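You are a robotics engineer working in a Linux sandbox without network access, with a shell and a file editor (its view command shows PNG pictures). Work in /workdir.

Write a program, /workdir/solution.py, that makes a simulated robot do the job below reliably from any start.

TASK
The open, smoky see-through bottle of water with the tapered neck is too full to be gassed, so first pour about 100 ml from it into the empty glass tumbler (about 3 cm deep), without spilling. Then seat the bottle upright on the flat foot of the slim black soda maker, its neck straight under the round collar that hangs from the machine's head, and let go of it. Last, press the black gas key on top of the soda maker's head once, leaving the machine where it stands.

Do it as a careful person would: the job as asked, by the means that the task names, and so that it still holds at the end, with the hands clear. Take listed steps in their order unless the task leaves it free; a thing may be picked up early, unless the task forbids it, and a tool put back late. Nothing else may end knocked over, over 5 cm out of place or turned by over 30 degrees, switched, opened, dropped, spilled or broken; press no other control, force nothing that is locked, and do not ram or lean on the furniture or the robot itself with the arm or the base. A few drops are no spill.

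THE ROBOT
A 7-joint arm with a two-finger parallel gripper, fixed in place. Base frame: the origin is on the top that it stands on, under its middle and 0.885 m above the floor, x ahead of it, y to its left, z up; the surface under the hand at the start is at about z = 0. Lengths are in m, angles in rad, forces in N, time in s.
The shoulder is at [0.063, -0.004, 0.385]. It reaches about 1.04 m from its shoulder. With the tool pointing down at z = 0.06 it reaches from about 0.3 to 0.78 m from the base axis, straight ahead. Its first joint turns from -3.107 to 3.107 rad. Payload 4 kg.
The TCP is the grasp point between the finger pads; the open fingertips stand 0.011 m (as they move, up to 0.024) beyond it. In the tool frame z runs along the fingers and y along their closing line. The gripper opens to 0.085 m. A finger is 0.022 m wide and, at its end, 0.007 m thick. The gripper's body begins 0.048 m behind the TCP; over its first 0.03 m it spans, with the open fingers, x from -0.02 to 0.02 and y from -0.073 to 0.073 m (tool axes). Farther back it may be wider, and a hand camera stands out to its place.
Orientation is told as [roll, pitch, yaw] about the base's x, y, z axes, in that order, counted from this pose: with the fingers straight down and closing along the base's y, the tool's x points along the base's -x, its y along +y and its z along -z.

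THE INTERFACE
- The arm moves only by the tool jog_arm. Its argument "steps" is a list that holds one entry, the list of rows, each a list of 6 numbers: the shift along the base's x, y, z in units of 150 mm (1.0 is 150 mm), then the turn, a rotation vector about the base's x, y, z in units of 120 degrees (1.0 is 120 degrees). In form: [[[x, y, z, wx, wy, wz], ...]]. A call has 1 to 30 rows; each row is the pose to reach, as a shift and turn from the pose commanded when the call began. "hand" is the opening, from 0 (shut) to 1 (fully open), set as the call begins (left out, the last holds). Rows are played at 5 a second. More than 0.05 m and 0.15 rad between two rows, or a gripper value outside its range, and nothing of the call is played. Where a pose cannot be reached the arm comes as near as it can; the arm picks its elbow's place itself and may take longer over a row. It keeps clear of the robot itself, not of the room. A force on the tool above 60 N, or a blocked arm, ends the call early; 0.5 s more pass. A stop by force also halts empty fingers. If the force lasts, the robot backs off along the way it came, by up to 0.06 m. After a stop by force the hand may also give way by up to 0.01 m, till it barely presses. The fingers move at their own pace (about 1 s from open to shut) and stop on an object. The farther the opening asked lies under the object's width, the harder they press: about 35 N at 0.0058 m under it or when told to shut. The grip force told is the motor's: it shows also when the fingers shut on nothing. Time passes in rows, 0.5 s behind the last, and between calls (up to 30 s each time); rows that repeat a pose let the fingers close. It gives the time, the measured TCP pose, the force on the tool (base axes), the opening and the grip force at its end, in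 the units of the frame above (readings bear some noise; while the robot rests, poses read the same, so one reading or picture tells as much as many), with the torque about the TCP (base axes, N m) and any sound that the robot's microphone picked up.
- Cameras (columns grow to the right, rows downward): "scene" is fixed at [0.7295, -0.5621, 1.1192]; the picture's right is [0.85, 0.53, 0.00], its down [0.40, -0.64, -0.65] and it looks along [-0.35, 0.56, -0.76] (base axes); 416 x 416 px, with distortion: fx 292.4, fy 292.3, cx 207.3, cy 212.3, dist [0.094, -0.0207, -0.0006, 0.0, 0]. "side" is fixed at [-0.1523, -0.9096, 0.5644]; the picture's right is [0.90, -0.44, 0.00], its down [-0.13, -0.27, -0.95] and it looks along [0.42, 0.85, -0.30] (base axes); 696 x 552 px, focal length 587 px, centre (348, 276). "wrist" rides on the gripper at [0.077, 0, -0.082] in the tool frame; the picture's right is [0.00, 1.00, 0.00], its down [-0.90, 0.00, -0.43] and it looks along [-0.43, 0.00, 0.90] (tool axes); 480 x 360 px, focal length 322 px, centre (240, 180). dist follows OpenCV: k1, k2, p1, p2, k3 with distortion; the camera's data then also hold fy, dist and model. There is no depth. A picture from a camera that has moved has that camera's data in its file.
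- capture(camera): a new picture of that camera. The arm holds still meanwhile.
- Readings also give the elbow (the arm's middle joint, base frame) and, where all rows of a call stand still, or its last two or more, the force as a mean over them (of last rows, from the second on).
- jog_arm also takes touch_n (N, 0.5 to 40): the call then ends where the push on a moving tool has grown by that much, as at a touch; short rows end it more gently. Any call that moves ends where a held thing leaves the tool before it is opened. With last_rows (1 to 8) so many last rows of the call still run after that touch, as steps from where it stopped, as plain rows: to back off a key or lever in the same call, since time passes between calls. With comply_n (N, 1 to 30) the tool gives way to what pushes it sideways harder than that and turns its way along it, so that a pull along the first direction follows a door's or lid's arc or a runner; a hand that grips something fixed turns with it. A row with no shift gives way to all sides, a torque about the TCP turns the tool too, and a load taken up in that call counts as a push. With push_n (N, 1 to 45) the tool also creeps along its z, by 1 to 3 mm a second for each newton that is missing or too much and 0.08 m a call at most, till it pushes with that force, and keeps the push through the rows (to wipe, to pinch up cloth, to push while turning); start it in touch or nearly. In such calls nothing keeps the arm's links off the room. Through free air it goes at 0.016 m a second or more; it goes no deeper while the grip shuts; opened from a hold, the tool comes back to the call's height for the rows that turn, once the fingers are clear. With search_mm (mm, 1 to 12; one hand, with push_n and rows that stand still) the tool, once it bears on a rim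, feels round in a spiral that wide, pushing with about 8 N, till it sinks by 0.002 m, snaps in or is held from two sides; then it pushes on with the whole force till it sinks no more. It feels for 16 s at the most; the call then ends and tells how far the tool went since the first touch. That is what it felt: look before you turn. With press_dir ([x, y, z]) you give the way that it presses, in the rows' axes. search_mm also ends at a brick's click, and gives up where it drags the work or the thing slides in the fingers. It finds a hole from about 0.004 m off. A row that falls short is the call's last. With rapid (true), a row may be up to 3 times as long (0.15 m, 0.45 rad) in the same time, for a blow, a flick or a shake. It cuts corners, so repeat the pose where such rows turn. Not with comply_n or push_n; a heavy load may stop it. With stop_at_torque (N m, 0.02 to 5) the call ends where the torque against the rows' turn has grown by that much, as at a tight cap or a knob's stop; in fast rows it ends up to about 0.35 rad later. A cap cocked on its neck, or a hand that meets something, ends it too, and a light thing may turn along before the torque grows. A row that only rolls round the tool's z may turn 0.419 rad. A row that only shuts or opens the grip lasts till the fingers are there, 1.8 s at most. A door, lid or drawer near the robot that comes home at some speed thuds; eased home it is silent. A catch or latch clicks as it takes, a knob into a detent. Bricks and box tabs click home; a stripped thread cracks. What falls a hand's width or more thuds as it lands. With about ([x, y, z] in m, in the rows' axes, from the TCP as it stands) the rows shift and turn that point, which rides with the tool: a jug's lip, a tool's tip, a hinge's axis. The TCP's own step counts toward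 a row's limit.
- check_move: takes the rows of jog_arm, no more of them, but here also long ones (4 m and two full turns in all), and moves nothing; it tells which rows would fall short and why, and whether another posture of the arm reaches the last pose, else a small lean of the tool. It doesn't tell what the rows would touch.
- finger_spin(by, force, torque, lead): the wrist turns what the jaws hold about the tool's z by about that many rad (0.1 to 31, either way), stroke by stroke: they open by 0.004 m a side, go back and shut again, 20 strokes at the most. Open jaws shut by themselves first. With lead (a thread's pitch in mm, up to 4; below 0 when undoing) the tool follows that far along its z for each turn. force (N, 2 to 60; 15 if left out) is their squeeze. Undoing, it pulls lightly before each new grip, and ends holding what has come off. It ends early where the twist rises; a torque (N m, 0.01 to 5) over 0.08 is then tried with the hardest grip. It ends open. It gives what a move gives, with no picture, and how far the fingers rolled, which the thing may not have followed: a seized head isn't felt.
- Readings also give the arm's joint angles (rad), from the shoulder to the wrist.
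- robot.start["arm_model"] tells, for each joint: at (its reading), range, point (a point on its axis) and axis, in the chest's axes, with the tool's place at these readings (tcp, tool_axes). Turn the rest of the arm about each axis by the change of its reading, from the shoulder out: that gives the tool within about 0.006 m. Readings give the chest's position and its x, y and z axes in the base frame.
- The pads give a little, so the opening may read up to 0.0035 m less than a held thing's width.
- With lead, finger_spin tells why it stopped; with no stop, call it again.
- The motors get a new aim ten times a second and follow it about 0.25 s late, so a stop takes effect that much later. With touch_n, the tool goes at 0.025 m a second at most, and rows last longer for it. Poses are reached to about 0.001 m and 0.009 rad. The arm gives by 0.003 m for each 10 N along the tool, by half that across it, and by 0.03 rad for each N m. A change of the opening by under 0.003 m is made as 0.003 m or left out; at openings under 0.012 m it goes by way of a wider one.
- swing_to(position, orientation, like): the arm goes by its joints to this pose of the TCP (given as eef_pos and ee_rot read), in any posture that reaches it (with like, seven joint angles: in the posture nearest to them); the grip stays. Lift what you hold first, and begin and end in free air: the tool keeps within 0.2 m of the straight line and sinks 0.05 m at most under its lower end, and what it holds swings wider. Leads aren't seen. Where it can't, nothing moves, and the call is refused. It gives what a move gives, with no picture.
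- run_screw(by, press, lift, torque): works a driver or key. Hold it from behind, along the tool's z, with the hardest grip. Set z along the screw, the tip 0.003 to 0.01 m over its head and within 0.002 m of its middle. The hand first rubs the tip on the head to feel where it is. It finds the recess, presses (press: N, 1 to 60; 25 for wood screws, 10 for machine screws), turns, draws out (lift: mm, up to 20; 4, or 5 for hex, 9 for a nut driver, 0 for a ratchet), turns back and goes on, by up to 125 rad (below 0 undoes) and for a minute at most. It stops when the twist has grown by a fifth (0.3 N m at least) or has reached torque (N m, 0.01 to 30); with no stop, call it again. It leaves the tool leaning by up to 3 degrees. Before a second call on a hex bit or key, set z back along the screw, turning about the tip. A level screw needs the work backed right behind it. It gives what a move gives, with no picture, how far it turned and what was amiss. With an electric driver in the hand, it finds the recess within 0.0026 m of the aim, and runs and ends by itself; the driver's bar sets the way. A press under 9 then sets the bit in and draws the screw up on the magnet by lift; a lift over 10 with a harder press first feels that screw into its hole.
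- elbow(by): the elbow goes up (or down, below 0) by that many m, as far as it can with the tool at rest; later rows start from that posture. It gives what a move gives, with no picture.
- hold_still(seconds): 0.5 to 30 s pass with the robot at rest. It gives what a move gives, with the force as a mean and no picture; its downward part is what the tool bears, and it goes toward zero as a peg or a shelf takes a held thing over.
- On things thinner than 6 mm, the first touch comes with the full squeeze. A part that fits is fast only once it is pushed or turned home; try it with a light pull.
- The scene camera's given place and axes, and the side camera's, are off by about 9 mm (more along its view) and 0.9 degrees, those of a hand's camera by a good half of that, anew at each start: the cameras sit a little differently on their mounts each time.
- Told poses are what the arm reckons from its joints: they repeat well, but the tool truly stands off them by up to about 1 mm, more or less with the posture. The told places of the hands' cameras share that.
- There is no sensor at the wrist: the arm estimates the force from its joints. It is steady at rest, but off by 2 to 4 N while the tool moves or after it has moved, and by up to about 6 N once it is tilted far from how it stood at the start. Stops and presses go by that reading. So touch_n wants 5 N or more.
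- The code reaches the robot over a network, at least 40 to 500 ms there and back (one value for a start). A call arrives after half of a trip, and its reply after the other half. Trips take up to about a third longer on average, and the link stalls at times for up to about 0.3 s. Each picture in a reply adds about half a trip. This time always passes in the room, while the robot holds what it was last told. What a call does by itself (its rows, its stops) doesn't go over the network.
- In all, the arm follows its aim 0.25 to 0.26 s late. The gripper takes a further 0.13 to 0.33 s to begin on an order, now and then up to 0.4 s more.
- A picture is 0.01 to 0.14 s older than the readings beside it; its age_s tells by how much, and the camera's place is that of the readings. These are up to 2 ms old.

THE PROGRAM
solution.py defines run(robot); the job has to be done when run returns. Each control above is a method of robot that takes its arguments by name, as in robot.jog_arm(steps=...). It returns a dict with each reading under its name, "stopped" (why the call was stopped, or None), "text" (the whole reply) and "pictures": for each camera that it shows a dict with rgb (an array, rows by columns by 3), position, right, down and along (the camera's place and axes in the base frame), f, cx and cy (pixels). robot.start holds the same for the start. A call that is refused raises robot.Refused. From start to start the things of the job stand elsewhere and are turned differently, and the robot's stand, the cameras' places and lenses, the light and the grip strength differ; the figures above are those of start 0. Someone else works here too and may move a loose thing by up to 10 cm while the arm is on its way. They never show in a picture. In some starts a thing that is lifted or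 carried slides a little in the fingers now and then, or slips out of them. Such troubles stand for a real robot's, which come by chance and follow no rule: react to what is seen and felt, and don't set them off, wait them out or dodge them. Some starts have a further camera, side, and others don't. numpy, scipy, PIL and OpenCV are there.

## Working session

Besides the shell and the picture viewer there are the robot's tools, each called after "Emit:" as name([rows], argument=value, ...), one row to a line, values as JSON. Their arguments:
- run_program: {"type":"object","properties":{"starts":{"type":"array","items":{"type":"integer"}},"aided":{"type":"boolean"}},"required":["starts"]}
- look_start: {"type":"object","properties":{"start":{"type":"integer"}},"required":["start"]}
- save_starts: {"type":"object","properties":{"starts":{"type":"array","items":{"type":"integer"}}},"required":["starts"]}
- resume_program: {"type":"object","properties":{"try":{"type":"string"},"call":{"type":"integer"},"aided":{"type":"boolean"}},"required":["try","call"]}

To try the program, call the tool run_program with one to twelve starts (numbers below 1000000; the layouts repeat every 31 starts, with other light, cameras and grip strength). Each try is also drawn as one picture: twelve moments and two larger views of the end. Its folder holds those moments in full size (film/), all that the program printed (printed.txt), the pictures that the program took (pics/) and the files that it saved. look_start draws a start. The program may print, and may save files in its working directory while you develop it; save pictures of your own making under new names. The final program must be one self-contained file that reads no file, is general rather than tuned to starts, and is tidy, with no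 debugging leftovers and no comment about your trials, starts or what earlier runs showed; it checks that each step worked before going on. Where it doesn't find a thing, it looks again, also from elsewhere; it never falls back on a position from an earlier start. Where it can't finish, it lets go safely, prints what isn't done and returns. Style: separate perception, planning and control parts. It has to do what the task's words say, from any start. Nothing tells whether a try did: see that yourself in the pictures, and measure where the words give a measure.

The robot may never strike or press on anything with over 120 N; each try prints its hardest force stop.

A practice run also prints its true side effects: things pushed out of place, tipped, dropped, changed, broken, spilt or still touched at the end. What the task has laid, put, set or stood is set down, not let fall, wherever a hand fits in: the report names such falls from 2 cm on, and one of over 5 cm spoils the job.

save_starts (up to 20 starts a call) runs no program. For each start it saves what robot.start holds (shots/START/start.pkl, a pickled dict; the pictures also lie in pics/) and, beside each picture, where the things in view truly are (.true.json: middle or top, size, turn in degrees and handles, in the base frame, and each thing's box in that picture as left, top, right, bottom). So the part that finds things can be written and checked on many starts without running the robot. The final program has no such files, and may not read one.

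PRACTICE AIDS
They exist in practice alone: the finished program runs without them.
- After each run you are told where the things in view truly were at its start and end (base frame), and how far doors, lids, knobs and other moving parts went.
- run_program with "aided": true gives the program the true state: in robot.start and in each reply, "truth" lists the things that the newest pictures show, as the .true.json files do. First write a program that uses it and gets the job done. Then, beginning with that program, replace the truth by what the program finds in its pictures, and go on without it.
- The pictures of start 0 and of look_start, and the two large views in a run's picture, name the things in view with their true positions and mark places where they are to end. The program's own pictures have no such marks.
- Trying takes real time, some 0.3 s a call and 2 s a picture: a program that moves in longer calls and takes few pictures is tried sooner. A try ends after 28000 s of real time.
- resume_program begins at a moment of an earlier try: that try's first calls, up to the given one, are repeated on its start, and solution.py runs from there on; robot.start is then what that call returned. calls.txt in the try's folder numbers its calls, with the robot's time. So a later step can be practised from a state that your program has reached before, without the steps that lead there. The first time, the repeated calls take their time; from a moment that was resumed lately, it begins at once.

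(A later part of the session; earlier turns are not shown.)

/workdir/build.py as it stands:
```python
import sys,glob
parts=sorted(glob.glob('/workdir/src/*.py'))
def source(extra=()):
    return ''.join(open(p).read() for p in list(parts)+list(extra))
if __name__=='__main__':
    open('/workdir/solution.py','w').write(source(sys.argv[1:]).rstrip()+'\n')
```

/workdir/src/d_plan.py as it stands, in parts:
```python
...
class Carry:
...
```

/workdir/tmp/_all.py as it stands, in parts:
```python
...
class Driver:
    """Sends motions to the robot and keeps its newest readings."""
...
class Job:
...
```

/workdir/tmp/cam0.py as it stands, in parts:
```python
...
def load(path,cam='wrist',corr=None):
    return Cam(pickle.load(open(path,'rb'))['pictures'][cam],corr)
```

```bash
cd /workdir && cat src/d_plan.py
```

```text
# ---------------------------------------------------------------------------
# Planning
# ---------------------------------------------------------------------------

class Arm:
    """Kinematics, for many postures at once."""

    def __init__(self, start):
        model, chest = start["arm_model"], np.array(start["chest position"])
        self.at = np.array(model["at"])
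        self.low, self.high = np.array(model["range"]).T
        self.points = np.array(model["point"]) + chest
        self.axes = unit(np.array(model["axis"]))
        self.tcp = np.array(model["tcp"]) + chest
        self.tool = turn(rotvec_of(np.array(model["tool_axes"]).T))
        self.cross = np.cross(np.eye(3), self.axes[:, None])

    def forward(self, q):
        """The TCP, the tool's axes, and a point and the direction of each joint's axis."""
        change = np.atleast_2d(q) - self.at
        count = len(change)
        rot, shift = np.tile(np.eye(3), (count, 1, 1)), np.zeros((count, 3))
        points, axes = np.empty((count, 7, 3)), np.empty((count, 7, 3))
        for i, cross in enumerate(self.cross):
            points[:, i], axes[:, i] = rot @ self.points[i] + shift, rot @ self.axes[i]
            angle = change[:, i, None, None]
            rot = rot @ (np.eye(3) + np.sin(angle) * cross + (1 - np.cos(angle)) * (cross @ cross))
            shift = points[:, i] - rot @ self.points[i]
        return rot @ self.tcp + shift, rot @ self.tool, points, axes

    def follow(self, q, position, axes, rounds=3):
        """Reaches poses by the least joint motion, as the robot's own jog does."""
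        q = np.atleast_2d(q)
        for _ in range(rounds):
            tcp, tool, points, joints = self.forward(q)
            jacobian = np.concatenate([np.cross(joints, tcp[:, None] - points), joints], 2)
            error = np.concatenate([position - tcp, rotvec_of(axes @ tool.transpose(0, 2, 1))], 1)
            gram = jacobian.transpose(0, 2, 1) @ jacobian + 1e-4 * np.eye(6)
            step = (jacobian @ np.linalg.solve(gram, error[..., None]))[..., 0]
            q = q + step * np.minimum(1.0, 0.5 / (np.abs(step).max(1, keepdims=True) + 1e-9))
        return q, np.linalg.norm(error, axis=1) < 2e-3

    def solve(self, position, axes, rng, tries):
        """Postures for each of the poses, and the number of the pose that each one reaches."""
        which = np.repeat(np.arange(len(position)), tries)
        wrist = position[which] - 0.31 * axes[which, :, 2]
        seeds = rng.normal([0, 0.7, 0, 1.7, 0, 0, 0], [0, 0.4, 0.9, 0.3, 1.0, 0.9, 1.0], (len(which), 7))
        seeds[:, 0] = np.arctan2(wrist[:, 1], wrist[:, 0] - self.points[0, 0]) + 0.7 * seeds[:, 2]
        q, reached = self.follow(seeds, position[which], axes[which], rounds=18)
        q = wrap(q)
        good = reached & (self.room(q) > 0.12)
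        return q[good], which[good]

    def room(self, q):
        """How far the joints are from their ends; the straight elbow counts as one."""
        ends = np.minimum(q - self.low, self.high - q)
        return np.minimum(ends.min(-1), q[..., 3] - 0.25)


def distance_to(solids, points):
    """Signed distance from each point to the nearest of the solids."""
    x, y, z = (points[..., i].astype(np.float32) for i in range(3))
    nearest = np.full(x.shape, 9.0, np.float32)
    for cx, cy, yaw, half_x, half_y, rounding, bottom, top in np.array(solids, np.float32).reshape(-1, 8):
        dx, dy = x - cx, y - cy
        a = np.abs(dx * np.cos(yaw) + dy * np.sin(yaw)) - half_x
        b = np.abs(dy * np.cos(yaw) - dx * np.sin(yaw)) - half_y
        level = np.hypot(np.maximum(a, 0), np.maximum(b, 0)) + np.minimum(np.maximum(a, b), 0) - rounding
        height = np.maximum(bottom - z, z - top)
        outside = np.hypot(np.maximum(level, 0), np.maximum(height, 0))
        nearest = np.minimum(nearest, outside + np.minimum(np.maximum(level, height), 0))
    return nearest


@dataclass
class Space:
    """What a motion has to keep clear of.

    The hand is meant to come close to the `taken` solids and its load to the `served` ones;
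    the `ground` solids count for the load alone.
    """
    arm: Arm
    solids: list
    opening: float = FULL_OPENING
    load: np.ndarray = field(default_factory=lambda: np.zeros((0, 4)))
    taken: list = field(default_factory=list)
    served: list = field(default_factory=list)
    ground: list = field(default_factory=list)

    def gaps(self, q):
        """The least gaps of the hand, the load and the arm; the arm's count 0.015 m less."""
        tcp, tool, points, _ = self.arm.forward(q)
        shoulder, upper_arm = points[:, 1, None], (points[:, 3] - points[:, 1])[:, None]
        fixed, gaps = self.solids + STAND_SOLIDS, []
        for balls, solids, floor in ((hand_balls(self.opening), self.served, 0.0), (self.load, self.ground, -1.0)):
            centres = tcp[:, None] + balls[:, :3] @ tool.transpose(0, 2, 1)
            share = np.clip(((centres - shoulder) * upper_arm).sum(2) / (upper_arm ** 2).sum(2), 0, 1)
            gap = np.min([distance_to(fixed + BASE_COLUMN + solids, centres), centres[..., 2] - floor,
                          np.linalg.norm(centres - shoulder - share[..., None] * upper_arm, axis=2) - 0.062], 0)
            gaps.append((gap - balls[:, 3]).min(1, initial=1.0))
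        for a, b, balls, own in ((1, 3, UPPER_ARM, []), (3, 5, FOREARM, BASE_COLUMN)):
            share, radius = np.array(balls).T
            centres = points[:, a, None] + share[:, None] * (points[:, b] - points[:, a])[:, None]
            gap = np.minimum(distance_to(fixed + self.taken + self.served + own, centres), centres[..., 2])
            gaps.append((gap - radius).min(1) - 0.015)
        return np.array(gaps)

    def clearance(self, q):
        return self.gaps(q).min(0)

    def track(self, q, position, axes, least=0.008):
        """Follows paths (n, steps) from n postures. Gives the last postures and each path's risk."""
        q, alive, worst = q.copy(), np.arange(len(q)), np.zeros((5, len(q)))
        risk = np.full(len(q), np.inf)
        least = np.minimum(least, self.gaps(q) - 0.002) if len(q) else least
        for step in range(position.shape[1]):
            if not len(alive):
                break
            before = q[alive]
            q[alive], reached = self.arm.follow(before, position[alive, step], axes[alive, step])
            gaps, room = self.gaps(q[alive]), self.arm.room(q[alive])
            now = np.vstack([np.exp(-gaps / 0.015), np.exp(-room / 0.12) * 3]) * 4
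            worst[:, alive] = np.maximum(worst[:, alive], now) + now / position.shape[1]
            smooth = np.abs(q[alive] - before).max(1) < 0.45
            alive = alive[reached & smooth & (gaps > least[:, alive]).all(0) & (room > 0.1)]
        risk[alive] = worst[:, alive].sum(0)
        return q, risk


def joint_line(a, b, step=0.04):
    return np.linspace(a, b, int(np.abs(b - a).max() / step) + 2)


def joint_route(space, start, goal, rng, margin=0.035):
    """Postures that lead from start to goal by straight, free joint motions, or None."""
    at_start, at_goal = space.clearance(np.array([start, goal]))

    def free(a, b):
        line = joint_line(a, b)
        wanted = np.minimum(margin, np.minimum(at_start - 0.004 + 0.04 * np.abs(line - start).max(1),
                                               at_goal - 0.004 + 0.04 * np.abs(line - goal).max(1)))
        return bool((space.clearance(line) > wanted).all())

    def grow(tree, toward, reach):
        nearest = int(np.argmin([np.linalg.norm(node - toward) for node, _ in tree]))
        way = toward - tree[nearest][0]
        node = tree[nearest][0] + way * min(1.0, reach / (np.linalg.norm(way) + 1e-9))
        if not free(tree[nearest][0], node):
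            return None
        tree.append((node, nearest))
        return node

    def branch(tree):
        nodes, index = [], len(tree) - 1
        while index is not None:
            nodes.append(tree[index][0])
            index = tree[index][1]
        return nodes

    if free(start, goal):
        return [start, goal]
    trees = [[(start, None)], [(goal, None)]]
    for round_ in range(1500):
        one, other = trees[round_ % 2], trees[1 - round_ % 2]
        sample = start + rng.random() * (goal - start) + rng.normal(0, 0.4 + round_ / 700, 7)
        node = grow(one, np.clip(sample, space.arm.low + 0.15, space.arm.high - 0.15), 0.7)
        if node is not None and grow(other, node, np.inf) is not None:
            break
    else:
        return None
    route = branch(trees[0])[::-1] + branch(trees[1])[1:]
    for _ in range(40):
        dense = np.vstack([joint_line(a, b, 0.2)[:-1] for a, b in zip(route, route[1:])] + [goal])
        corners = [k for k, q in enumerate(dense) if any(np.array_equal(q, node) for node in route)]
        i, j = np.sort(rng.choice(len(dense), 2, replace=False))
        if any(i < k < j for k in corners) and free(dense[i], dense[j]):
            route = [dense[k] for k in sorted({i, j, *corners}) if not i < k < j]
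    return route


def swing_stops(arm, route):
    """Cuts a route into swings so short that the robot takes each one straight."""
    def pieces(a, b):
        tcp = arm.forward(np.linspace(a, b, 9))[0]
        bow = np.linalg.norm(tcp - np.linspace(tcp[0], tcp[-1], 9), axis=1).max()
        sag = min(tcp[0, 2], tcp[-1, 2]) - tcp[:, 2].min()
        if bow < 0.08 and sag < 0.02 and np.abs(b - a).max() < 1.6:
            return [b]
        return pieces(a, (a + b) / 2) + pieces((a + b) / 2, b)
    return [stop for a, b in zip(route, route[1:]) for stop in pieces(a, b)]


def camera_poses(target, azimuths, dips, distances):
    """Tool poses from which the hand's camera looks at the target."""
    azimuth, dip, distance = np.array(list(itertools.product(azimuths, dips, distances))).T
    axes = tool_axes(azimuth, dip - CAMERA_DIP)
    return target - distance[:, None] * tool_axes(azimuth, dip)[..., 2] - axes @ CAMERA_PLACE, axes


def route_to_any(space, start, position, axes, rng, cost=0.0, margin=0.03):
    """A route to the handiest of these tool poses, and that pose's number."""
    q, which = space.arm.solve(position, axes, rng, max(6, 200 // len(position)))
    near, reached = space.arm.follow(np.tile(start, (len(position), 1)), position, axes, rounds=25)
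    reached &= space.arm.room(near) > 0.12
    q, which = np.vstack([q, near[reached]]), np.r_[which, np.flatnonzero(reached)]
    if len(q):
        gap = space.clearance(q)
        price = (np.broadcast_to(cost, len(position))[which] + 0.15 * np.linalg.norm(q - start, axis=1)
                 + 0.1 * np.abs(q[:, [2, 4, 6]]).sum(1) - 10 * np.minimum(gap, 0.07)
                 - 2 * np.minimum(space.arm.room(q), 0.35))
        for k in [k for k in np.argsort(price) if gap[k] > margin][:3]:
            route = joint_route(space, start, q[k], rng)
            if route is not None:
                return route, which[k]
    raise Trouble("no free way to that pose")


# Handling the bottle. A place is (x, y, height of its base, azimuth of the hand).

CARRY_HEIGHT = 0.015
APPROACH = 0.11
SEAT_RUN = 0.115


@dataclass(frozen=True)
class Grip:
    """A hold on the upright bottle: the TCP's height on it, the hand's pitch, and how far its axis lies ahead."""
    height: float = 0.092
    pitch: float = rad(13)
    ahead: float = 0.0

    def poses(self, places):
        azimuth = places[..., 3]
        return places[..., :3] + self.height * UP - self.ahead * heading(azimuth), tool_axes(azimuth, self.pitch)

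    def frame(self, tcp, tool):
        """The middle of the held bottle's base, and its axes."""
        axes = tool @ tool_axes(0.0, self.pitch).T
        return tcp + axes @ [self.ahead, 0.0, -self.height], axes

    def place(self, tcp, tool):
        base, axes = self.frame(tcp, tool)
        return np.r_[base, np.arctan2(axes[1, 0], axes[0, 0])]

    def shifted(self, shift):
        return Grip(self.height - shift[2], self.pitch - shift[3], self.ahead + shift[0])

    def space(self, arm, scene, *served):
        """The space for the hand with the bottle in it."""
        z = np.array([0.02, 0.05, 0.08, 0.11, 0.135, 0.16, 0.185, 0.21])
        load = np.c_[(z[:, None] - self.height) * tool_axes(0.0, self.pitch)[2], bottle_radius(z) + 0.003]
        return Space(arm, scene.solids_but("bottle", *served), FULL_OPENING, load,
                     served=scene.solids(*served), ground=unfit_ground(scene.station))


def backed_off(places, distances):
    """For each place, the places that lie so far back along the hand's azimuth."""
    back = np.pad(heading(places[..., 3]), [(0, 0)] * (places.ndim - 1) + [(0, 1)])
    return places[..., None, :] - np.asarray(distances)[:, None] * back[..., None, :]


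def at_height(places, z):
    return places * [1, 1, 0, 1] + [0, 0, z, 0]


@dataclass
class Starts:
    """Ways to take the bottle: postures before and at the grasp, the lifted bottle's places, their risks."""
    before: np.ndarray
    holding: np.ndarray
    places: np.ndarray
    risks: np.ndarray


@dataclass
class Goals:
    """Places to carry the bottle to, the tool's path that follows at each, and what that path is for."""
    places: np.ndarray
    position: np.ndarray
    axes: np.ndarray
    space: Space
    costs: np.ndarray
    least: float
    ends: np.ndarray


@dataclass
class Carry:
    before: np.ndarray
    places: np.ndarray
    end: np.ndarray
    cost: float


def grasp_starts(arm, scene, base, q, rng, azimuth=None):
    """All ways to take the bottle that stands at this base; with an azimuth, only the way on from posture q."""
    anew = azimuth is None
    azimuth = np.arange(-np.pi, np.pi, rad(5)) if anew else np.array([azimuth])
    places = np.c_[np.tile(base, (len(azimuth), 1)), azimuth]
    position, axes = Grip().poses(backed_off(places, np.linspace(APPROACH, 0.0, 6)))
    space = Space(arm, scene.solids_but("bottle"), taken=scene.solids("bottle"))
    before, which = arm.solve(position[:, 0], axes[:, 0], rng, 24) if anew else (q[None], np.array([0]))
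    if anew:
        free = space.clearance(before) > 0.012
        before, which = before[free], which[free]
    holding, risks = space.track(before, position[which], axes[which], least=0.005)
    risks += 0.15 * np.linalg.norm(before - q, axis=1)
    good = np.isfinite(risks)
    return Starts(before[good], holding[good], at_height(places[which[good]], CARRY_HEIGHT), risks[good])


def water_volume(level):
    z = np.linspace(BOTTLE_WALL, level, 200)
    return 1e6 * np.pi * np.mean((bottle_radius(z) - BOTTLE_WALL) ** 2) * np.ptp(z)


def kept_volume(tilt):
    """What stays in the bottle at this tilt."""
    z = np.linspace(BOTTLE_WALL, BOTTLE_HEIGHT, 400)
    radius = bottle_radius(z) - BOTTLE_WALL
    shore = np.clip((radius[-1] - (BOTTLE_HEIGHT - z) / np.tan(tilt)) / radius, -1, 1)
    return 1e6 * np.mean(radius ** 2 * (np.arccos(shore) - shore * np.sqrt(1 - shore ** 2))) * np.ptp(z)


def tilt_keeping(volume):
    return brentq(lambda tilt: kept_volume(tilt) - np.clip(volume, 200, 640), rad(5), rad(95))


def pour_poses(grip, places, tumbler, tilts):
    """The tool's poses while the bottle tilts from its places till its lip is over the tumbler."""
    ahead, tilts = unit((on_table(tumbler) - places[:, :3]) * [1, 1, 0])[:, None], np.asarray(tilts)
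    spin = turn((np.cross(UP, ahead) * tilts[:, None]).reshape(-1, 3)).reshape(len(places), -1, 3, 3)
    share = np.sin(np.pi / 2 * np.minimum(tilts / rad(55), 1.0))[:, None]
    upright_lip = places[:, None, :3] + NECK_RADIUS * ahead + BOTTLE_HEIGHT * UP
    lip = (1 - share) * upright_lip + share * (on_table(tumbler) + 0.004 * ahead)
    over_table = CARRY_HEIGHT + BOTTLE_HEIGHT * np.cos(tilts) + (BODY_RADIUS - NECK_RADIUS) * np.sin(tilts)
    lip[..., 2] = np.maximum(over_table, TUMBLER_HEIGHT + 0.022 + 0.055 * np.cos(tilts))
    tcp, tool = grip.poses(places)
    return lip + (spin @ (tcp[:, None] - upright_lip)[..., None])[..., 0], spin @ tool[:, None]


def pour_goals(arm, scene):
    """Places short of the tumbler, where the hand's camera has it in view.

    The bottle then goes on beside the tumbler and tilts sideways, so that it lies on the lower finger.
    """
    toward, side, short = np.array(list(itertools.product(
        np.arange(-np.pi, np.pi, rad(7.5)), rad([-90, -78, 78, 90]), (0.03, 0.075, 0.12)))).T
    ends = np.c_[on_table(scene.tumbler, CARRY_HEIGHT) - 0.115 * heading(toward), toward - side]
    way = ends[:, None] - (np.c_[short + APPROACH, short + APPROACH / 2, short, short / 2, 0 * short][..., None]
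                           * np.c_[heading(ends[:, 3]), 0 * short][:, None])
    way[:, :2, 2] = 0.0
    moves = Grip().poses(way), pour_poses(Grip(), ends, scene.tumbler, rad(np.arange(6, 91, 7.0)))
    position, axes = (np.concatenate(parts, 1) for parts in zip(*moves))
    return Goals(way[:, 2], position, axes, Grip().space(arm, scene, "tumbler"),
                 8 * (np.pi / 2 - np.abs(side)) + 10 * (0.12 - short), 0.008, ends)


def seat_places(maker, seats, runs):
    """Places so far short of the seats: high enough for the foot's edge, then low enough for the collar."""
    places = seats[..., None, :] - np.asarray(runs)[:, None] * np.r_[heading(maker[2]), 0.0]
    places[..., 2] = FOOT_TOP + np.interp(runs, [0.05, 0.08], [0.004, 0.009])
    return places


def seat_goals(arm, scene):
    """Places before the soda maker's foot, from which the bottle goes straight in."""
    azimuth = scene.maker[2] + rad(np.arange(-4.0, 20.0, 0.5))
    seats = np.c_[np.tile(on_table(scene.maker, FOOT_TOP), (len(azimuth), 1)), azimuth]
    way = seat_places(scene.maker, seats, np.linspace(SEAT_RUN, 0.0, 12))
    return Goals(at_height(way[:, 0], CARRY_HEIGHT), *Grip().poses(way), Grip().space(arm, scene, "maker"),
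                 np.zeros(len(seats)), -0.002, seats)


def resting_goals(arm, scene):
    """Free places near the bottle's way to the soda maker, where it can be taken anew from another side."""
    u, v, azimuth = np.array(list(itertools.product((-0.2, -0.26, -0.33, -0.42), (-0.1, -0.05, 0.0, 0.05),
                                                    np.arange(-np.pi, np.pi, rad(12))))).T
    places = np.c_[placed(np.c_[u, v, np.full(len(u), CARRY_HEIGHT)], scene.maker), azimuth]
    way = backed_off(at_height(places, 0.0), np.linspace(0.0, APPROACH, 5))
    return Goals(places, *Grip().poses(way), Space(arm, scene.solids_but("bottle")),
                 8 * np.hypot(u + 0.22, 2 * (v + 0.04)), 0.008, places)


def plan_carry(space, starts, goals, rng, samples=900):
    """The least risky way from one of the starts to one of the goals, low over the table; None if there is none."""
    q, which = space.arm.solve(goals.position[:, 0], goals.axes[:, 0], rng, max(5, 300 // len(goals.places)))
    free = goals.space.clearance(q) > goals.least
    goal_risks = np.full(len(goals.places), np.inf)
    which = which[free]
    np.minimum.at(goal_risks, which,
                  goals.space.track(q[free], goals.position[which], goals.axes[which], goals.least)[1])
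    if not len(starts.places) or not np.isfinite(goal_risks).any():
        return None
    prior = (starts.risks[:, None] + goal_risks + goals.costs
             + 0.7 * np.abs(wrap(goals.places[:, 3] - starts.places[:, 3, None]))).ravel()
    best, share = None, np.linspace(0.0, 1.0, 33)[:, None]
    for warmth in (0.7, 1.5, 3.0, 6.0):
        weight = np.exp((prior.min() - prior) / warmth)
        start, goal = np.divmod(rng.choice(len(prior), samples, p=weight / weight.sum()), len(goals.places))
        way = goals.places[goal] - starts.places[start]
        way[:, 3] = wrap(way[:, 3])
        bows = rng.normal(0, [0.1, 0.1, 0.0, 0.35], (2, samples, 4)) * rng.uniform(0, 1.5, (samples, 1))
        places = (starts.places[start, None] + share * way[:, None] + np.sin(np.pi * share) * bows[0][:, None]
                  + 0.3 * np.sin(2 * np.pi * share) * bows[1][:, None])
        q, costs = space.track(starts.holding[start], *Grip().poses(places))
        on = np.flatnonzero(np.isfinite(costs))
        costs[on] += goals.space.track(q[on], goals.position[goal[on]], goals.axes[goal[on]], goals.least)[1]
        costs += (starts.risks[start] + goals.costs[goal]
                  + np.linalg.norm(np.diff(places, axis=1) * [2, 2, 2, 0.4], axis=2).sum(1))
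        k = int(np.argmin(costs))
        if np.isfinite(costs[k]) and (best is None or costs[k] < best.cost):
            best = Carry(starts.before[start[k]], places[k], goals.ends[goal[k]], costs[k])
        if best is not None and best.cost < prior.min() + 2.0 + 2 * warmth:
            break
    return best


def key_poses(maker, heights):
    """Tool poses (n, heights) whose shut fingertips' lowest edge lies so high over the gas key."""
    azimuth, pitch = np.array(list(itertools.product(maker[2] + rad(np.arange(-10, 91, 10)),
                                                     rad([30, 40, 50, 60, 70])))).T
    axes = np.repeat(tool_axes(azimuth, pitch)[:, None], len(heights), 1)
    return placed(KEY_TOP, maker) + np.asarray(heights)[:, None] * UP - axes @ SHUT_TIP, axes, np.abs(pitch - rad(55))
```

```bash
cd /workdir && cat src/f_job.py; cat tmp/dev.py
```

```text
# ---------------------------------------------------------------------------
# Control: looking
# ---------------------------------------------------------------------------

# Rounds of high views, as (azimuth, pitch, roll) of the tool in degrees.
SURVEYS = [[(65, 68, 0), (65, 33, 0), (38, 40, 20), (15, 68, 0), (10, 33, 0), (-40, 68, 0)],
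           [(-85, 60, 0), (-35, 35, 0), (-10, 55, -25), (40, 68, 0), (50, 50, -25), (100, 55, 0)],
           [(135, 55, 0), (100, 30, 0), (25, 50, 0), (-70, 35, 0), (-130, 55, 0)]]
ALL_ROUND = rad(np.arange(-180.0, 180.0, 15.0))


class Looker:
    """Moves the open hand's camera about and keeps the scene up to date."""

    def __init__(self, driver, rng):
        self.driver, self.rng, self.scene = driver, rng, Scene()
        self.pictures, self.mount, self.rounds = [], None, 0
        self.overview, self.sightings = [], []

    def view(self):
        self.pictures.append(self.driver.picture())
        return View(self.pictures[-1]).set_mount(self.mount)

    def calibrate(self):
        self.mount = calibrate_mount(self.pictures[:12], self.mount)

    def survey(self):
        """Takes a new round of views from high over everything."""
        driver, pictures = self.driver, []
        space = Space(driver.arm, UNSEEN_SOLIDS if self.scene.station is None else self.scene.solids_but())
        for azimuth, pitch, roll in rad(SURVEYS[self.rounds % len(SURVEYS)]):
            out = np.array([0.0, 0.04, 0.08, 0.12])
            position = [0.06, 0.0, 0.56] + (0.66 - 0.27 * pitch + out)[:, None] * heading(azimuth)
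            try:
                route, _ = route_to_any(space, driver.q, position, tool_axes(azimuth + 0 * out, pitch, roll),
                                        self.rng, 5 * out)
            except Trouble:
                continue
            driver.swing(route)
            pictures.append(driver.picture())
        self.rounds += 1
        self.pictures += pictures
        self.calibrate()
        self.overview = [View(picture).set_mount(self.mount) for picture in pictures]

    def look_at(self, name, outline, pose, height, azimuths, dips, distances, doubtful=()):
        """A view of a thing's supposed pose, from where little of its outline is hidden."""
        driver = self.driver
        position, axes = camera_poses(on_table(pose, height), azimuths, rad(dips), distances)
        others, hidden = self.scene.solids_but(name) + STAND_SOLIDS + BASE_COLUMN, []
        for eye in position + axes @ CAMERA_PLACE:
            points = outline(pose[None], eye)[0][0]
            sight = eye + np.linspace(0.0, 0.98, 25)[:, None, None] * (points - eye)
            hidden.append((distance_to(others, sight) < 0.003).any(0).mean())
        space = Space(driver.arm, self.scene.solids_but() + list(doubtful))
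        route, _ = route_to_any(space, driver.q, position, axes, self.rng,
                                5 * np.array(hidden) + self.rng.normal(0, 0.1, len(hidden)))
        driver.swing(route)
        return self.view()

    def find_all(self):
        views = []
        for _ in SURVEYS:
            self.survey()
            views += self.overview
            pose = find_station(views)
            if pose is not None:
                break
        else:
            raise Trouble("the soda maker was not found")
        self.overview = views
        self.scene = Scene(pose, pose, placed(CANISTER_BAY, pose)[:2])
        self.find_bottle()
        self.find_tumbler()

    def _search(self, name, candidates, close_view, locate):
        """Looks closely at the likely places of a loose thing; first where it stood last, then all over."""
        last = getattr(self.scene, name)
        for attempt in range(4):
            if attempt == 0 and last is not None:
                places = [last]
            else:
                if attempt:
                    self.survey()
                places = candidates(self.overview, self.scene.solids_but(name) + unfit_ground(self.scene.station))
            for place in places:
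                for _ in range(2):
                    setattr(self.scene, name, place)
                    try:
                        view = close_view(place)
                    except Trouble:
                        break
                    if locate(view):
                        return
                    seen = candidates([view], self.scene.solids_but(name) + unfit_ground(self.scene.station))
                    if not seen:
                        break
                    place = seen[0]
            setattr(self.scene, name, last)
        raise Trouble(f"the {name} was not found standing on the table")

    def find_bottle(self):
        def close_view(place):
            return self.look_at("bottle", bottle_outline, place, 0.11, ALL_ROUND, (42, 52), (0.33, 0.38),
                                [post(place, 0.12, (0.0, 0.2))])
        self._search("bottle", bottle_candidates, close_view, self.locate_bottle)

    def find_tumbler(self):
        def close_view(place):
            return self.look_at("tumbler", tumbler_outline, place, 0.08, ALL_ROUND, (55, 68), (0.3, 0.36),
                                [post(self.scene.bottle, 0.1, (0.0, 0.2))])
        self._search("tumbler", tumbler_candidates, close_view, self.locate_tumbler)

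    def locate_bottle(self, view):
        """Refines the bottle's place in a close view. Tells whether it is there."""
        place, share = search_near([view], bottle_outline, self.scene.bottle, self.scene.solids_but("bottle", "tumbler"), 0.021)
        if share < 0.45 or water_level([(view, place)]) is None:
            return False
        self.scene.bottle = place
        self.sightings.append((view, place))
        return True

    def locate_tumbler(self, view):
        """Refines the tumbler's place in a close view. Tells whether it is there."""
        place, share = fit_outline([view], tumbler_outline, self.scene.tumbler, self.scene.solids_but("tumbler"), line=True)
        if share < 0.55:
            return False
        self.scene.tumbler = place
        return True

    def has_tumbler_in(self, view):
        rim = tumbler_outline(self.scene.tumbler[None], view.eye)[0][0]
        return view.shows(rim, self.scene.solids_but("tumbler")).mean() > 0.5

    def find_maker(self):
        """Refines the poses of the soda maker and the canister beside it in close views."""
        scene, views = self.scene, []
        for dips in ((40, 46, 52), (58, 64, 70), (35, 45, 55, 65)):
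            try:
                views.append(self.look_at("maker", soda_maker_outline, scene.maker, 0.13,
                                          scene.maker[2] + rad(np.arange(0, 26, 5)), dips, (0.38, 0.44, 0.5)))
            except Trouble:
                continue
            maker, share = fit_outline(views, soda_maker_outline, scene.maker, scene.solids_but("maker"))
            if share < 0.55:
                maker, share = search_near(views, soda_maker_outline, scene.maker, scene.solids_but("maker"), 0.1)
            if share >= 0.55:
                break
        else:
            raise Trouble("the soda maker was not found from close by")
        scene.maker = maker
        for distance in (0.007, 0.11):
            canister, share = search_near(views, canister_outline, scene.canister, scene.solids_but("canister"), distance)
            if share > 0.5:
                scene.canister = canister
                return

    def water(self):
        """The volume in the bottle, from the views since it was last poured from."""
        level = water_level(self.sightings)
        if level is None:
            self.sightings = []
            self.find_bottle()
            level = water_level(self.sightings)
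        return water_volume(level)

    def seat_miss(self):
        """The place of the bottle on the foot, as seen from the backed-off hand, or None."""
        view = self.view().relative_to(FOOT_TOP * UP, np.eye(3))
        place, share = search_near([view], bottle_outline, self.scene.maker[:2], (), 0.021)
        return place if share > 0.3 else None

    def held_shift(self, grip):
        """How the bottle has shifted from this grip."""
        view = View(self.driver.picture(), open_hand=False).set_mount(self.mount)
        return find_held(view.relative_to(*grip.frame(self.driver.tcp, self.driver.axes)), grip.height)


# ---------------------------------------------------------------------------
# Control: the job
# ---------------------------------------------------------------------------

POUR_ML, POUR_SHORT_ML = 100.0, 12.0
CHECK_TILT = rad(56)


class Slipped(Trouble):
    """The bottle has to be taken anew."""


class Job:
    def __init__(self, robot):
        self.rng = np.random.default_rng(0)
        self.driver = Driver(robot)
        self.arm = self.driver.arm
        self.looker = Looker(self.driver, self.rng)
        self.grip = None
        self.facing = None
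        self.base_height = 0.0
        self.tumbler_in_view = False

    @property
    def scene(self):
        return self.looker.scene

    @property
    def place(self):
        return self.grip.place(self.driver.tcp, self.driver.axes)

    # Taking, carrying and setting down

    def look_ahead(self):
        """From before the bottle, checks its place and, if that is in view, the tumbler's."""
        view = self.looker.view()
        self.facing = Grip().place(self.driver.tcp, self.driver.axes)[3]
        if not self.looker.locate_bottle(view):
            self.facing = None
            self.rise()
            self.looker.find_bottle()
        self.tumbler_in_view = self.facing is not None and self.looker.has_tumbler_in(view)
        if self.tumbler_in_view and not self.looker.locate_tumbler(view):
            self.facing, self.tumbler_in_view = None, False
            self.rise()
            self.looker.find_tumbler()

    def rise(self):
        """Lifts the empty hand straight up as far as there is room."""
        driver = self.driver
        for lift in (0.16, 0.08):
            position = driver.tcp + np.linspace(0, lift, 6)[:, None] * UP
            axes = np.tile(driver.axes, (6, 1, 1))
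            if np.isfinite(Space(self.arm, self.scene.solids_but("bottle")).track(driver.q[None], position[None], axes[None])[1]):
                driver.glide(position, axes)
                return

    def plan(self, goals, azimuth=None):
        starts = grasp_starts(self.arm, self.scene, on_table(self.scene.bottle), self.driver.q, self.rng, azimuth)
        return plan_carry(Grip().space(self.arm, self.scene), starts, goals(self.arm, self.scene), self.rng)

    def face_bottle(self, goals):
        """Brings the hand before the bottle so that it can be carried to one of the goals. Gives that carry."""
        came_for_this = False
        for _ in range(6):
            here = None if self.facing is None else self.plan(goals, self.facing)
            if here is not None and came_for_this:
                return here
            best = self.plan(goals)
            if here is not None and (best is None or here.cost < best.cost + 2.0):
                return here
            if best is None and goals is not resting_goals:
                self.move_bottle(self.face_bottle(resting_goals))
                continue
            route = None if best is None else joint_route(Space(self.arm, self.scene.solids_but()), self.driver.q,
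                                                          best.before, self.rng)
            if route is not None:
                self.driver.swing(route)
                self.look_ahead()
                came_for_this = True
        raise Trouble("there is no free way to take the bottle")

    def move(self, position, axes, **options):
        """Moves the held bottle."""
        stop = self.driver.glide(position, axes, **options)
        if self.driver.opening < 2 * BODY_RADIUS - 0.012:
            raise Slipped("the bottle left the fingers")
        if stop and "touch_n" not in options:
            raise Slipped(f"the bottle's motion was stopped ({stop})")
        return stop

    def check_grip(self, most):
        """Follows up how the bottle lies in the fingers. Tells whether it has shifted."""
        shift, score = self.looker.held_shift(self.grip)
        if score < 0.25:
            raise Slipped("the bottle is not seen in the fingers")
        if (np.abs(shift[[0, 2, 3]]) < [0.004, 0.0025, rad(2.5)]).all():
            return False
        self.grip = self.grip.shifted(shift)
        if self.grip.height - Grip().height > most or abs(self.grip.pitch - Grip().pitch) > rad(7):
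            raise Slipped("the bottle slid in the fingers")
        return True

    def grasp(self, place):
        driver, grip = self.driver, Grip()
        self.facing = None
        stop = (driver.glide(*grip.poses(backed_off(place, [APPROACH - 0.01, 0.06])))
                or driver.glide(*grip.poses(place[None]), speed=0.05))
        self.grip = grip
        if stop:
            raise Slipped(f"the hand was stopped on its way to the bottle ({stop})")
        driver.set_opening(0.0)
        if abs(driver.opening - 2 * BODY_RADIUS) > 0.007:
            raise Slipped("the fingers did not close on the bottle")

    def carry(self, places, most=0.02):
        """Carries the bottle through the places, with a look at the grip after each stretch."""
        way = np.r_[0, np.cumsum(np.linalg.norm(np.diff(places, axis=0) * [1, 1, 1, 0.2], axis=1))]
        stretch = np.ceil(way / (way[-1] + 1e-9) * np.ceil(way[-1] / 0.25))
        for part in np.unique(stretch):
            self.move(*self.grip.poses(places[stretch == part]))
            while self.check_grip(most):
                self.move(*self.grip.poses(places[stretch == part][-1:]), speed=0.05)

    def set_down(self, z=0.0):
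        """Lowers the bottle till it touches, lets go and backs off."""
        place = self.place
        if place[2] > z + 0.005:
            self.move(*self.grip.poses(at_height(place, z + 0.004)[None]), speed=0.04)
        if not self.move(*self.grip.poses(at_height(place, z - 0.006)[None]), speed=0.012, touch_n=6.0):
            self.move(*self.grip.poses(at_height(place, z - 0.014)[None]), speed=0.012, touch_n=6.0)
        self.let_go(z)

    def let_go(self, z):
        driver, place = self.driver, self.place
        driver.set_opening(FULL_OPENING)
        self.scene.bottle, self.grip = place[:2], None
        back = -heading(place[3])
        clear = np.array([driver.tcp + 0.06 * back, Grip().poses(backed_off(at_height(place, z), [APPROACH]))[0][0]])
        if driver.glide(clear, np.array([driver.axes, tool_axes(place[3], Grip().pitch)]), speed=0.07):
            raise Trouble("the hand was stopped as it left the bottle")

    def recover(self):
        """After a slip: stands the bottle on the table if it is still held, and looks for it."""
        try:
            if self.driver.opening < 2 * BODY_RADIUS - 0.012:
                self.let_go(0.0)
            else:
                self.set_down()
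        except Slipped:
            self.let_go(0.0)
        self.look_ahead()

    def move_bottle(self, carry):
        try:
            self.grasp(at_height(carry.places[0], 0.0))
            self.carry(carry.places)
        except Slipped:
            pass
        self.recover()

    # Pouring

    def tilt(self, place, begin, end, **options):
        tilts = np.linspace(begin, end, int(abs(end - begin) / rad(3)) + 2)[1:]
        position, axes = pour_poses(self.grip, place[None], self.scene.tumbler, tilts)
        self.move(position[0], axes[0], **options)

    @property
    def tilted(self):
        return np.arccos(np.clip(self.grip.frame(self.driver.tcp, self.driver.axes)[1][2, 2], -1, 1))

    def pour_out(self, place, tilt):
        """Tilts the bottle over the tumbler till it has run down to what it keeps at that tilt."""
        near = min(CHECK_TILT, tilt - rad(15))
        try:
            self.tilt(place, 0.0, near)
            self.check_grip(0.028)
            self.tilt(place, near, tilt - rad(9), spin=0.3)
            self.looker.sightings = []
            self.tilt(place, tilt - rad(9), tilt - rad(0.7), spin=0.06)
            self.tilt(place, self.tilted, tilt, spin=0.03)
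            self.driver.wait(5.0)
        finally:
            if self.driver.opening > 2 * BODY_RADIUS - 0.012:
                reached = self.tilted
                self.tilt(place, reached, min(reached, near))
                try:
                    self.check_grip(1.0)
                finally:
                    self.tilt(place, min(reached, near), 0.0)
        return reached

    def pour(self):
        full, tilt, slips = None, None, 0
        for _ in range(14):
            if tilt is not None and full - self.looker.water() > POUR_ML - POUR_SHORT_ML:
                return
            carry = self.face_bottle(pour_goals)
            water = self.looker.water()
            full = full or water
            if not self.tumbler_in_view or np.linalg.norm(np.ptp(carry.places[:, :2], axis=0)) > 0.15:
                self.move_bottle(carry)
                continue
            aim = tilt_keeping(full - POUR_ML) + POUR_LAG
            if tilt is not None:
                aim = min(max(aim, tilt + tilt_keeping(full - POUR_ML) - tilt_keeping(water)), aim + rad(1.5))
            try:
                self.grasp(at_height(carry.places[0], 0.0))
                self.carry(np.vstack([carry.places, np.linspace(carry.places[-1], carry.end, 5)]),
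                           0.008 if slips < 3 else 0.02)
                tilt = self.pour_out(carry.end, aim)
                self.carry(np.linspace(carry.end, carry.places[-1], 5), 0.03)
            except Slipped:
                slips += 1
            self.recover()
        raise Trouble("the water could not be poured")

    # Seating and pressing

    def seat(self):
        self.looker.find_maker()
        self.facing = None
        for attempt in range(8):
            carry = self.face_bottle(seat_goals)
            try:
                self.grasp(at_height(carry.places[0], 0.0))
                self.carry(carry.places)
                self.slide_in(carry.end)
            except Slipped:
                self.recover()
                continue
            self.set_down(FOOT_TOP)
            return
        raise Trouble("the bottle could not be seated")

    def slide_in(self, seat):
        runs = [SEAT_RUN, 0.08, 0.05, 0.0]
        for run in runs:
            self.move(*self.grip.poses(seat_places(self.scene.maker, seat, [run])), speed=0.04)
            while self.check_grip(0.03):
                self.move(*self.grip.poses(seat_places(self.scene.maker, seat, [run])), speed=0.04)

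    def press_key(self):
        driver = self.driver
        driver.set_opening(0.0)
        position, axes, cost = key_poses(self.scene.maker, [0.05, 0.012, -0.014])
        space = Space(self.arm, self.scene.solids_but(), 0.0)
        route, k = route_to_any(space, driver.q, position[:, 0], axes[:, 0], self.rng, cost, margin=0.02)
        driver.swing(route)
        driver.glide(position[k, 1:2], axes[k, 1:2], speed=0.05)
        driver.glide(position[k, 2:], axes[k, 2:], speed=0.012, touch_n=15.0)
        depth = position[k, 1, 2] - 0.012 - driver.tcp[2]
        driver.glide(position[k, :1], axes[k, :1], speed=0.06)


POUR_LAG = rad(0.5)


def run(robot):
    job = Job(robot)
    job.looker.find_all()
    job.pour()
    job.seat()
    job.press_key()
import sys,pickle,time,glob,json; sys.path.insert(0,'/workdir')
import build
exec(compile(build.source(),'/workdir/tmp/_all.py','exec')); open('/workdir/tmp/_all.py','w').write(build.source())
np.set_printoptions(precision=4,suppress=True,linewidth=200)
def up(v,k,g=0.7):
    im=cv2.resize(v.rgb[:,:,::-1],None,fx=k,fy=k,interpolation=cv2.INTER_CUBIC); return (255*(np.clip(im,0,255)/255.)**g).astype(np.uint8)
def dots(im,v,X,k,col=(0,255,0),r=1):
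    for u in (v.project(np.asarray(X).reshape(-1,3))+0.5)*k-0.5: cv2.circle(im,tuple(int(round(a*16)) for a in u),16*r,col,-1,cv2.LINE_AA,4)
def truth_of(T):
    st=T['soda maker stand']; pose=np.array([*st['top'][:2],rad(st['yaw']+90)])
    return pose,np.array(T['soda bottle']['centre'][:2]),np.array(T['tumbler']['centre'][:2])
```

```bash
cd /workdir && cat > tmp/log.py <<'EOF'


# ---- dev logging (not part of the final program)
import pickle, time, traceback, functools
_LOG = open("log.txt", "w")
_DATA = []
_STATE = dict(depth=0, clock=0.0, truth=None)
np.set_printoptions(precision=4, suppress=True, linewidth=200)


def _log(*a):
    print("%6.1f" % _STATE["clock"], "  " * _STATE["depth"], *a, file=_LOG, flush=True)


def _short(v):
    if isinstance(v, np.ndarray):
        return str(np.round(v, 4).tolist()) if v.size <= 7 else f"<{v.shape}>"
    if isinstance(v, (tuple, list)):
        return "(" + ", ".join(_short(x) for x in v[:4]) + ")"
    if isinstance(v, Carry):
        return f"Carry({_short(v.places[0])}->{_short(v.places[-1])} end {_short(v.end)} cost {v.cost:.1f})"
    if isinstance(v, (float, np.floating)):
        return "%.4f" % v
    if callable(v):
        return getattr(v, "__name__", "?")
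    if isinstance(v, (View, Job, Looker, Driver, Space, Scene)):
        return ""
    return str(v)[:80]


def _wrap(owner, name, enter=True):
    f = owner[name] if isinstance(owner, dict) else getattr(owner, name)

    @functools.wraps(f)
    def g(*a, **k):
        args = " ".join(_short(x) for x in a if not isinstance(x, list)) + " " + " ".join(f"{n}={_short(x)}" for n, x in k.items())
        if enter:
            _log(">", name, args)
        _STATE["depth"] += 1
        t = time.process_time()
        try:
            r = f(*a, **k)
        except Exception as e:
            _STATE["depth"] -= 1
            _log("!", name, type(e).__name__, e)
            raise
        _STATE["depth"] -= 1
        if r is not None or not enter:
            _log("<", name, "" if enter else args, "=", _short(r), "cpu %.1f" % (time.process_time() - t))
        return r
    if isinstance(owner, dict):
        owner[name] = g
    else:
        setattr(owner, name, g)


for _c in (Job, Looker):
    for _n, _f in list(vars(_c).items()):
        if callable(_f) and not _n.startswith("__") and _n not in ("view", "move", "has_tumbler_in"):
            _wrap(_c, _n, _n not in ("plan", "held_shift", "check_grip", "locate_bottle", "locate_tumbler", "water"))
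for _n in ("find_station", "water_level", "search_near", "bottle_candidates", "tumbler_candidates", "calibrate_mount"):
    _wrap(globals(), _n, False)


def _truth(reply):
    t = reply.get("truth")
    if not t:
        return None
    return t


_call0, _picture0 = Driver._call, Driver.picture


def _call(self, control, **arguments):
    stop = _call0(self, control, **arguments)
    r = self.reading
    _STATE["clock"] = r["clock"]
    _STATE["calls"] = _STATE.get("calls", 0) + 1
    opts = {k: v for k, v in arguments.items() if k not in ("steps", "position", "orientation", "like")}
    _log(". #%d" % _STATE["calls"], "swing" if "like" in arguments else "rows %d" % len(arguments["steps"][0]) if "steps" in arguments else "", opts or "",
         "tcp", _short(self.tcp), "F", np.round(r["contact_force"], 1).tolist(), "op %.4f" % r["opening"], "STOP " + str(stop) if stop else "",
         "SOUND " + str(r.get("sound")) if r.get("sound") else "")
    _DATA.append(("call", _STATE["calls"], {k: v for k, v in r.items() if k != "pictures"}))
    return stop


def _picture(self, camera="wrist"):
    reply = self.robot.capture(camera=camera)
    _STATE["calls"] = _STATE.get("calls", 0) + 1
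    pic = reply["pictures"][camera]
    truth = reply.get("truth")
    _DATA.append(("pic", _STATE["calls"], dict(pic=pic, tcp=self.tcp, axes=self.axes, truth=truth, camera=camera, grip=getattr(_STATE.get("job"), "grip", None).__dict__ if getattr(_STATE.get("job"), "grip", None) else None)))
    note = ""
    if truth:
        for t in (truth if isinstance(truth, list) else []):
            if t.get("name") in ("soda bottle", "tumbler"):
                note += f" {t['name']} {t.get('centre')}"
    _log(". #%d picture" % _STATE["calls"], camera, note)
    return pic


Driver._call, Driver.picture = _call, _picture
_init0 = Job.__init__


def _init(self, robot):
    _init0(self, robot)
    _STATE["job"] = self


Job.__init__ = _init
_run0 = run


def run(robot):
    try:
        _run0(robot)
    except Exception:
        _log(traceback.format_exc())
        print(traceback.format_exc()[-400:])
    finally:
        job = _STATE.get("job")
        _log("scene", job.scene)
        pickle.dump((robot.start, _DATA, job.looker.mount, dict(vars(job.scene))), open("data.pkl", "wb"))
EOF
python - <<'EOF'
import pickle
s,d=pickle.load(open('/workdir/runs/007_start0/data.pkl','rb'))[:2]
print(type(d[0][4])); print(str(d[0][4])[:1500]); print(d[0][5]); print(s.keys())
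print(str(s.get('truth'))[:600])
EOF
grep -n "truth" tmp/x1.py | head
```

```text
<class 'dict'>
{'soda bottle': {'name': 'soda bottle', 'centre': [0.334, -0.013, 0.111], 'size': [0.076, 0.074, 0.222], 'yaw': -90.0, 'tilt': 0, 'foot_top_z': [0.0, 0.222]}, 'tumbler': {'name': 'tumbler', 'centre': [0.215, -0.318, 0.046], 'size': [0.08, 0.078, 0.092], 'yaw': 178.0, 'tilt': 0, 'foot_top_z': [0.0, 0.092]}, 'soda maker stand': {'name': 'soda maker stand', 'top': [0.733, 0.151, 0.016], 'size': [0.09, 0.09], 'yaw': -45.0}, 'soda maker gas key': {'name': 'soda maker gas key', 'centre': [0.751, 0.168, 0.34], 'handles': [[0.751, 0.168, 0.345]], 'moves': 'slides', 'axis': [0.0, 0.0, -1.0], 'now': -0.0, 'shut_open': [0.0, 0.004]}, 'ice maker plug': {'name': 'ice maker plug', 'centre': [0.238, 0.182, 0.09], 'size': [0.036, 0.04, 0.043], 'yaw': 135.0, 'tilt': 90, 'foot_top_z': [0.07, 0.11]}}
clock: 7.6
eef_pos: [0.3431, -0.1221, 0.0922]
ee_rot: [0.007, 1.341, -1.473]
contact_force: [2.2, -1.1, -1.0]
torque: [0.59, 0.03, 0.52]
opening: 0.0852
grip_force: 0.1
joint angles: [-1.333, 1.571, -0.724, 1.37, 0.044, 1.503, 2.405]
elbow: [0.1521, -0.4111, 0.3889]
chest position: [0.0, -0.0001, 0.3849]
chest axes: [[1.0, 0.0, 0.0], [0.0, 1.0, 0.0], [0.0, 0.0, 1.0]]
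dict_keys(['stopped', 'text', 'clock', 'eef_pos', 'ee_rot', 'contact_force', 'torque', 'opening', 'grip_force', 'joint angles', 'elbow', 'chest position', 'chest axes', 'truth', 'pictures', 'arm_model'])
[{'name': 'soda bottle', 'centre': [0.334, -0.013, 0.111], 'size': [0.076, 0.074, 0.222], 'yaw': -90.0, 'tilt': 0, 'foot_top_z': [0.0, 0.222]}, {'name': 'tumbler', 'centre': [0.215, -0.318, 0.046], 'size': [0.08, 0.078, 0.092], 'yaw': 178.0, 'tilt': 0, 'foot_top_z': [0.0, 0.092]}, {'name': 'soda maker stand', 'top': [0.733, 0.151, 0.016], 'size': [0.09, 0.09], 'yaw': -45.0}, {'name': 'soda maker gas key', 'centre': [0.751, 0.168, 0.34], 'handles': [[0.751, 0.168, 0.345]], 'moves': 'slides', 'axis': [0.0, 0.0, -1.0], 'now': -0.0, 'shut_open': [0.0, 0.004]}, {'name': 'ice maker ice key', 'centre
7:    T={t['name']:t for t in robot.start['truth']}
17:                for t in rep.get('truth',[]): tr[t['name']]=t
```

View /workdir/start0/pics/000_side.png

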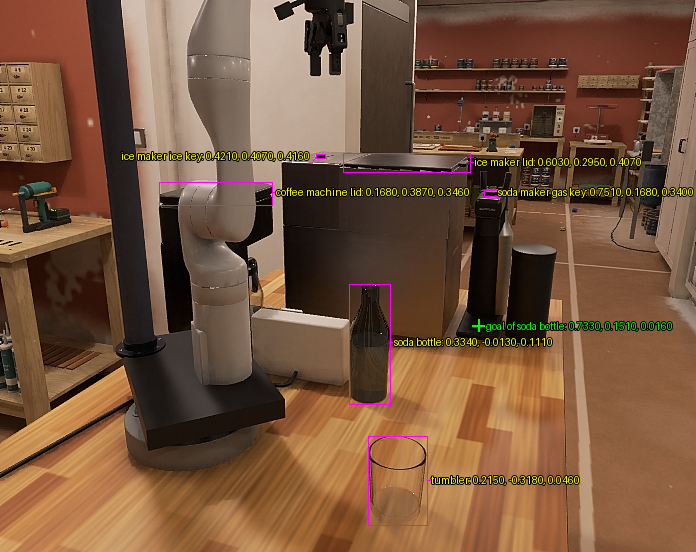

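```bash
cd /workdir && python build.py tmp/log.py && python -c "import ast;ast.parse(open('solution.py').read())" && echo ok
```

```text
ok
```

Emit:
run_program(starts=[0], aided=true)

```text
start 0: the program ran to its end; ended at 496 s after 268 calls; force stops 0; side effects: none; picture: runs/008_start0/film.png
truly, at the start (base frame, m): soda bottle middle [0.334, -0.013, 0.111], turned -90.0 degrees; tumbler middle [0.215, -0.318, 0.046], turned 178.0 degrees; soda maker stand top [0.733, 0.151, 0.016], turned -45.0 degrees; soda maker gas key middle [0.751, 0.168, 0.34], slid to -0.0 (shut 0.0, open 0.004); ice maker ice key middle [0.421, 0.407, 0.416], slid to -0.0 (shut 0.0, open 0.004); ice maker lid middle [0.603, 0.295, 0.407], turned to -0.0 degrees (shut 0.0, open 100.0); coffee machine lid middle [0.168, 0.387, 0.346], turned to -0.0 degrees (shut 0.0, open 100.0)
truly, at the end (base frame, m): soda bottle middle [0.628, -0.027, 0.111], turned -122.0 degrees; tumbler middle [0.215, -0.318, 0.046], turned 178.0 degrees; soda maker stand top [0.733, 0.151, 0.016], turned -45.0 degrees; soda maker gas key middle [0.751, 0.168, 0.34], slid to -0.0 (shut 0.0, open 0.004); coffee canister middle [0.815, 0.076, 0.1], turned 135.0 degrees; coffee canister lid middle [0.815, 0.076, 0.21], turned 135.0 degrees; soda maker bottle collar middle [0.733, 0.151, 0.269], slid to 0.0 (shut 0.0, open 0.03); soda maker middle [0.768, 0.18, 0.19], turned -45.0 degrees
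truly, parts that move: soda maker gas key slides from 0 (shut) to 4 (open) mm: -0 at the start, -0 to -0 on the way, -0 at the end; ice maker ice key slides from 0 (shut) to 4 (open) mm: -0 at the start, -0 to -0 on the way, -0 at the end; ice maker lid turns from 0 (shut) to 100 (open) degrees: -0 at the start, -0 to -0 on the way, -0 at the end; coffee machine lid turns from 0 (shut) to 100 (open) degrees: -0 at the start, -0 to -0 on the way, -0 at the end; soda maker bottle collar slides from 0 (shut) to 30 (open) mm: 0 at the start, 0 to 0 on the way, 0 at the end
 run
    job.seat()
    ~~~~~~~~^^
  File "solution.py", line 1657, in g
    r = f(*a, **k)
  File "solution.py", line 1575, in seat
    carry = self.face_bottle(seat_goals)
  File "solution.py", line 1657, in g
    r = f(*a, **k)
  File "solution.py", line 1431, in face_bottle
    raise Trouble("there is no free way to take the bottle")
<run_path>.Trouble: there is no free way to take the bottle
```

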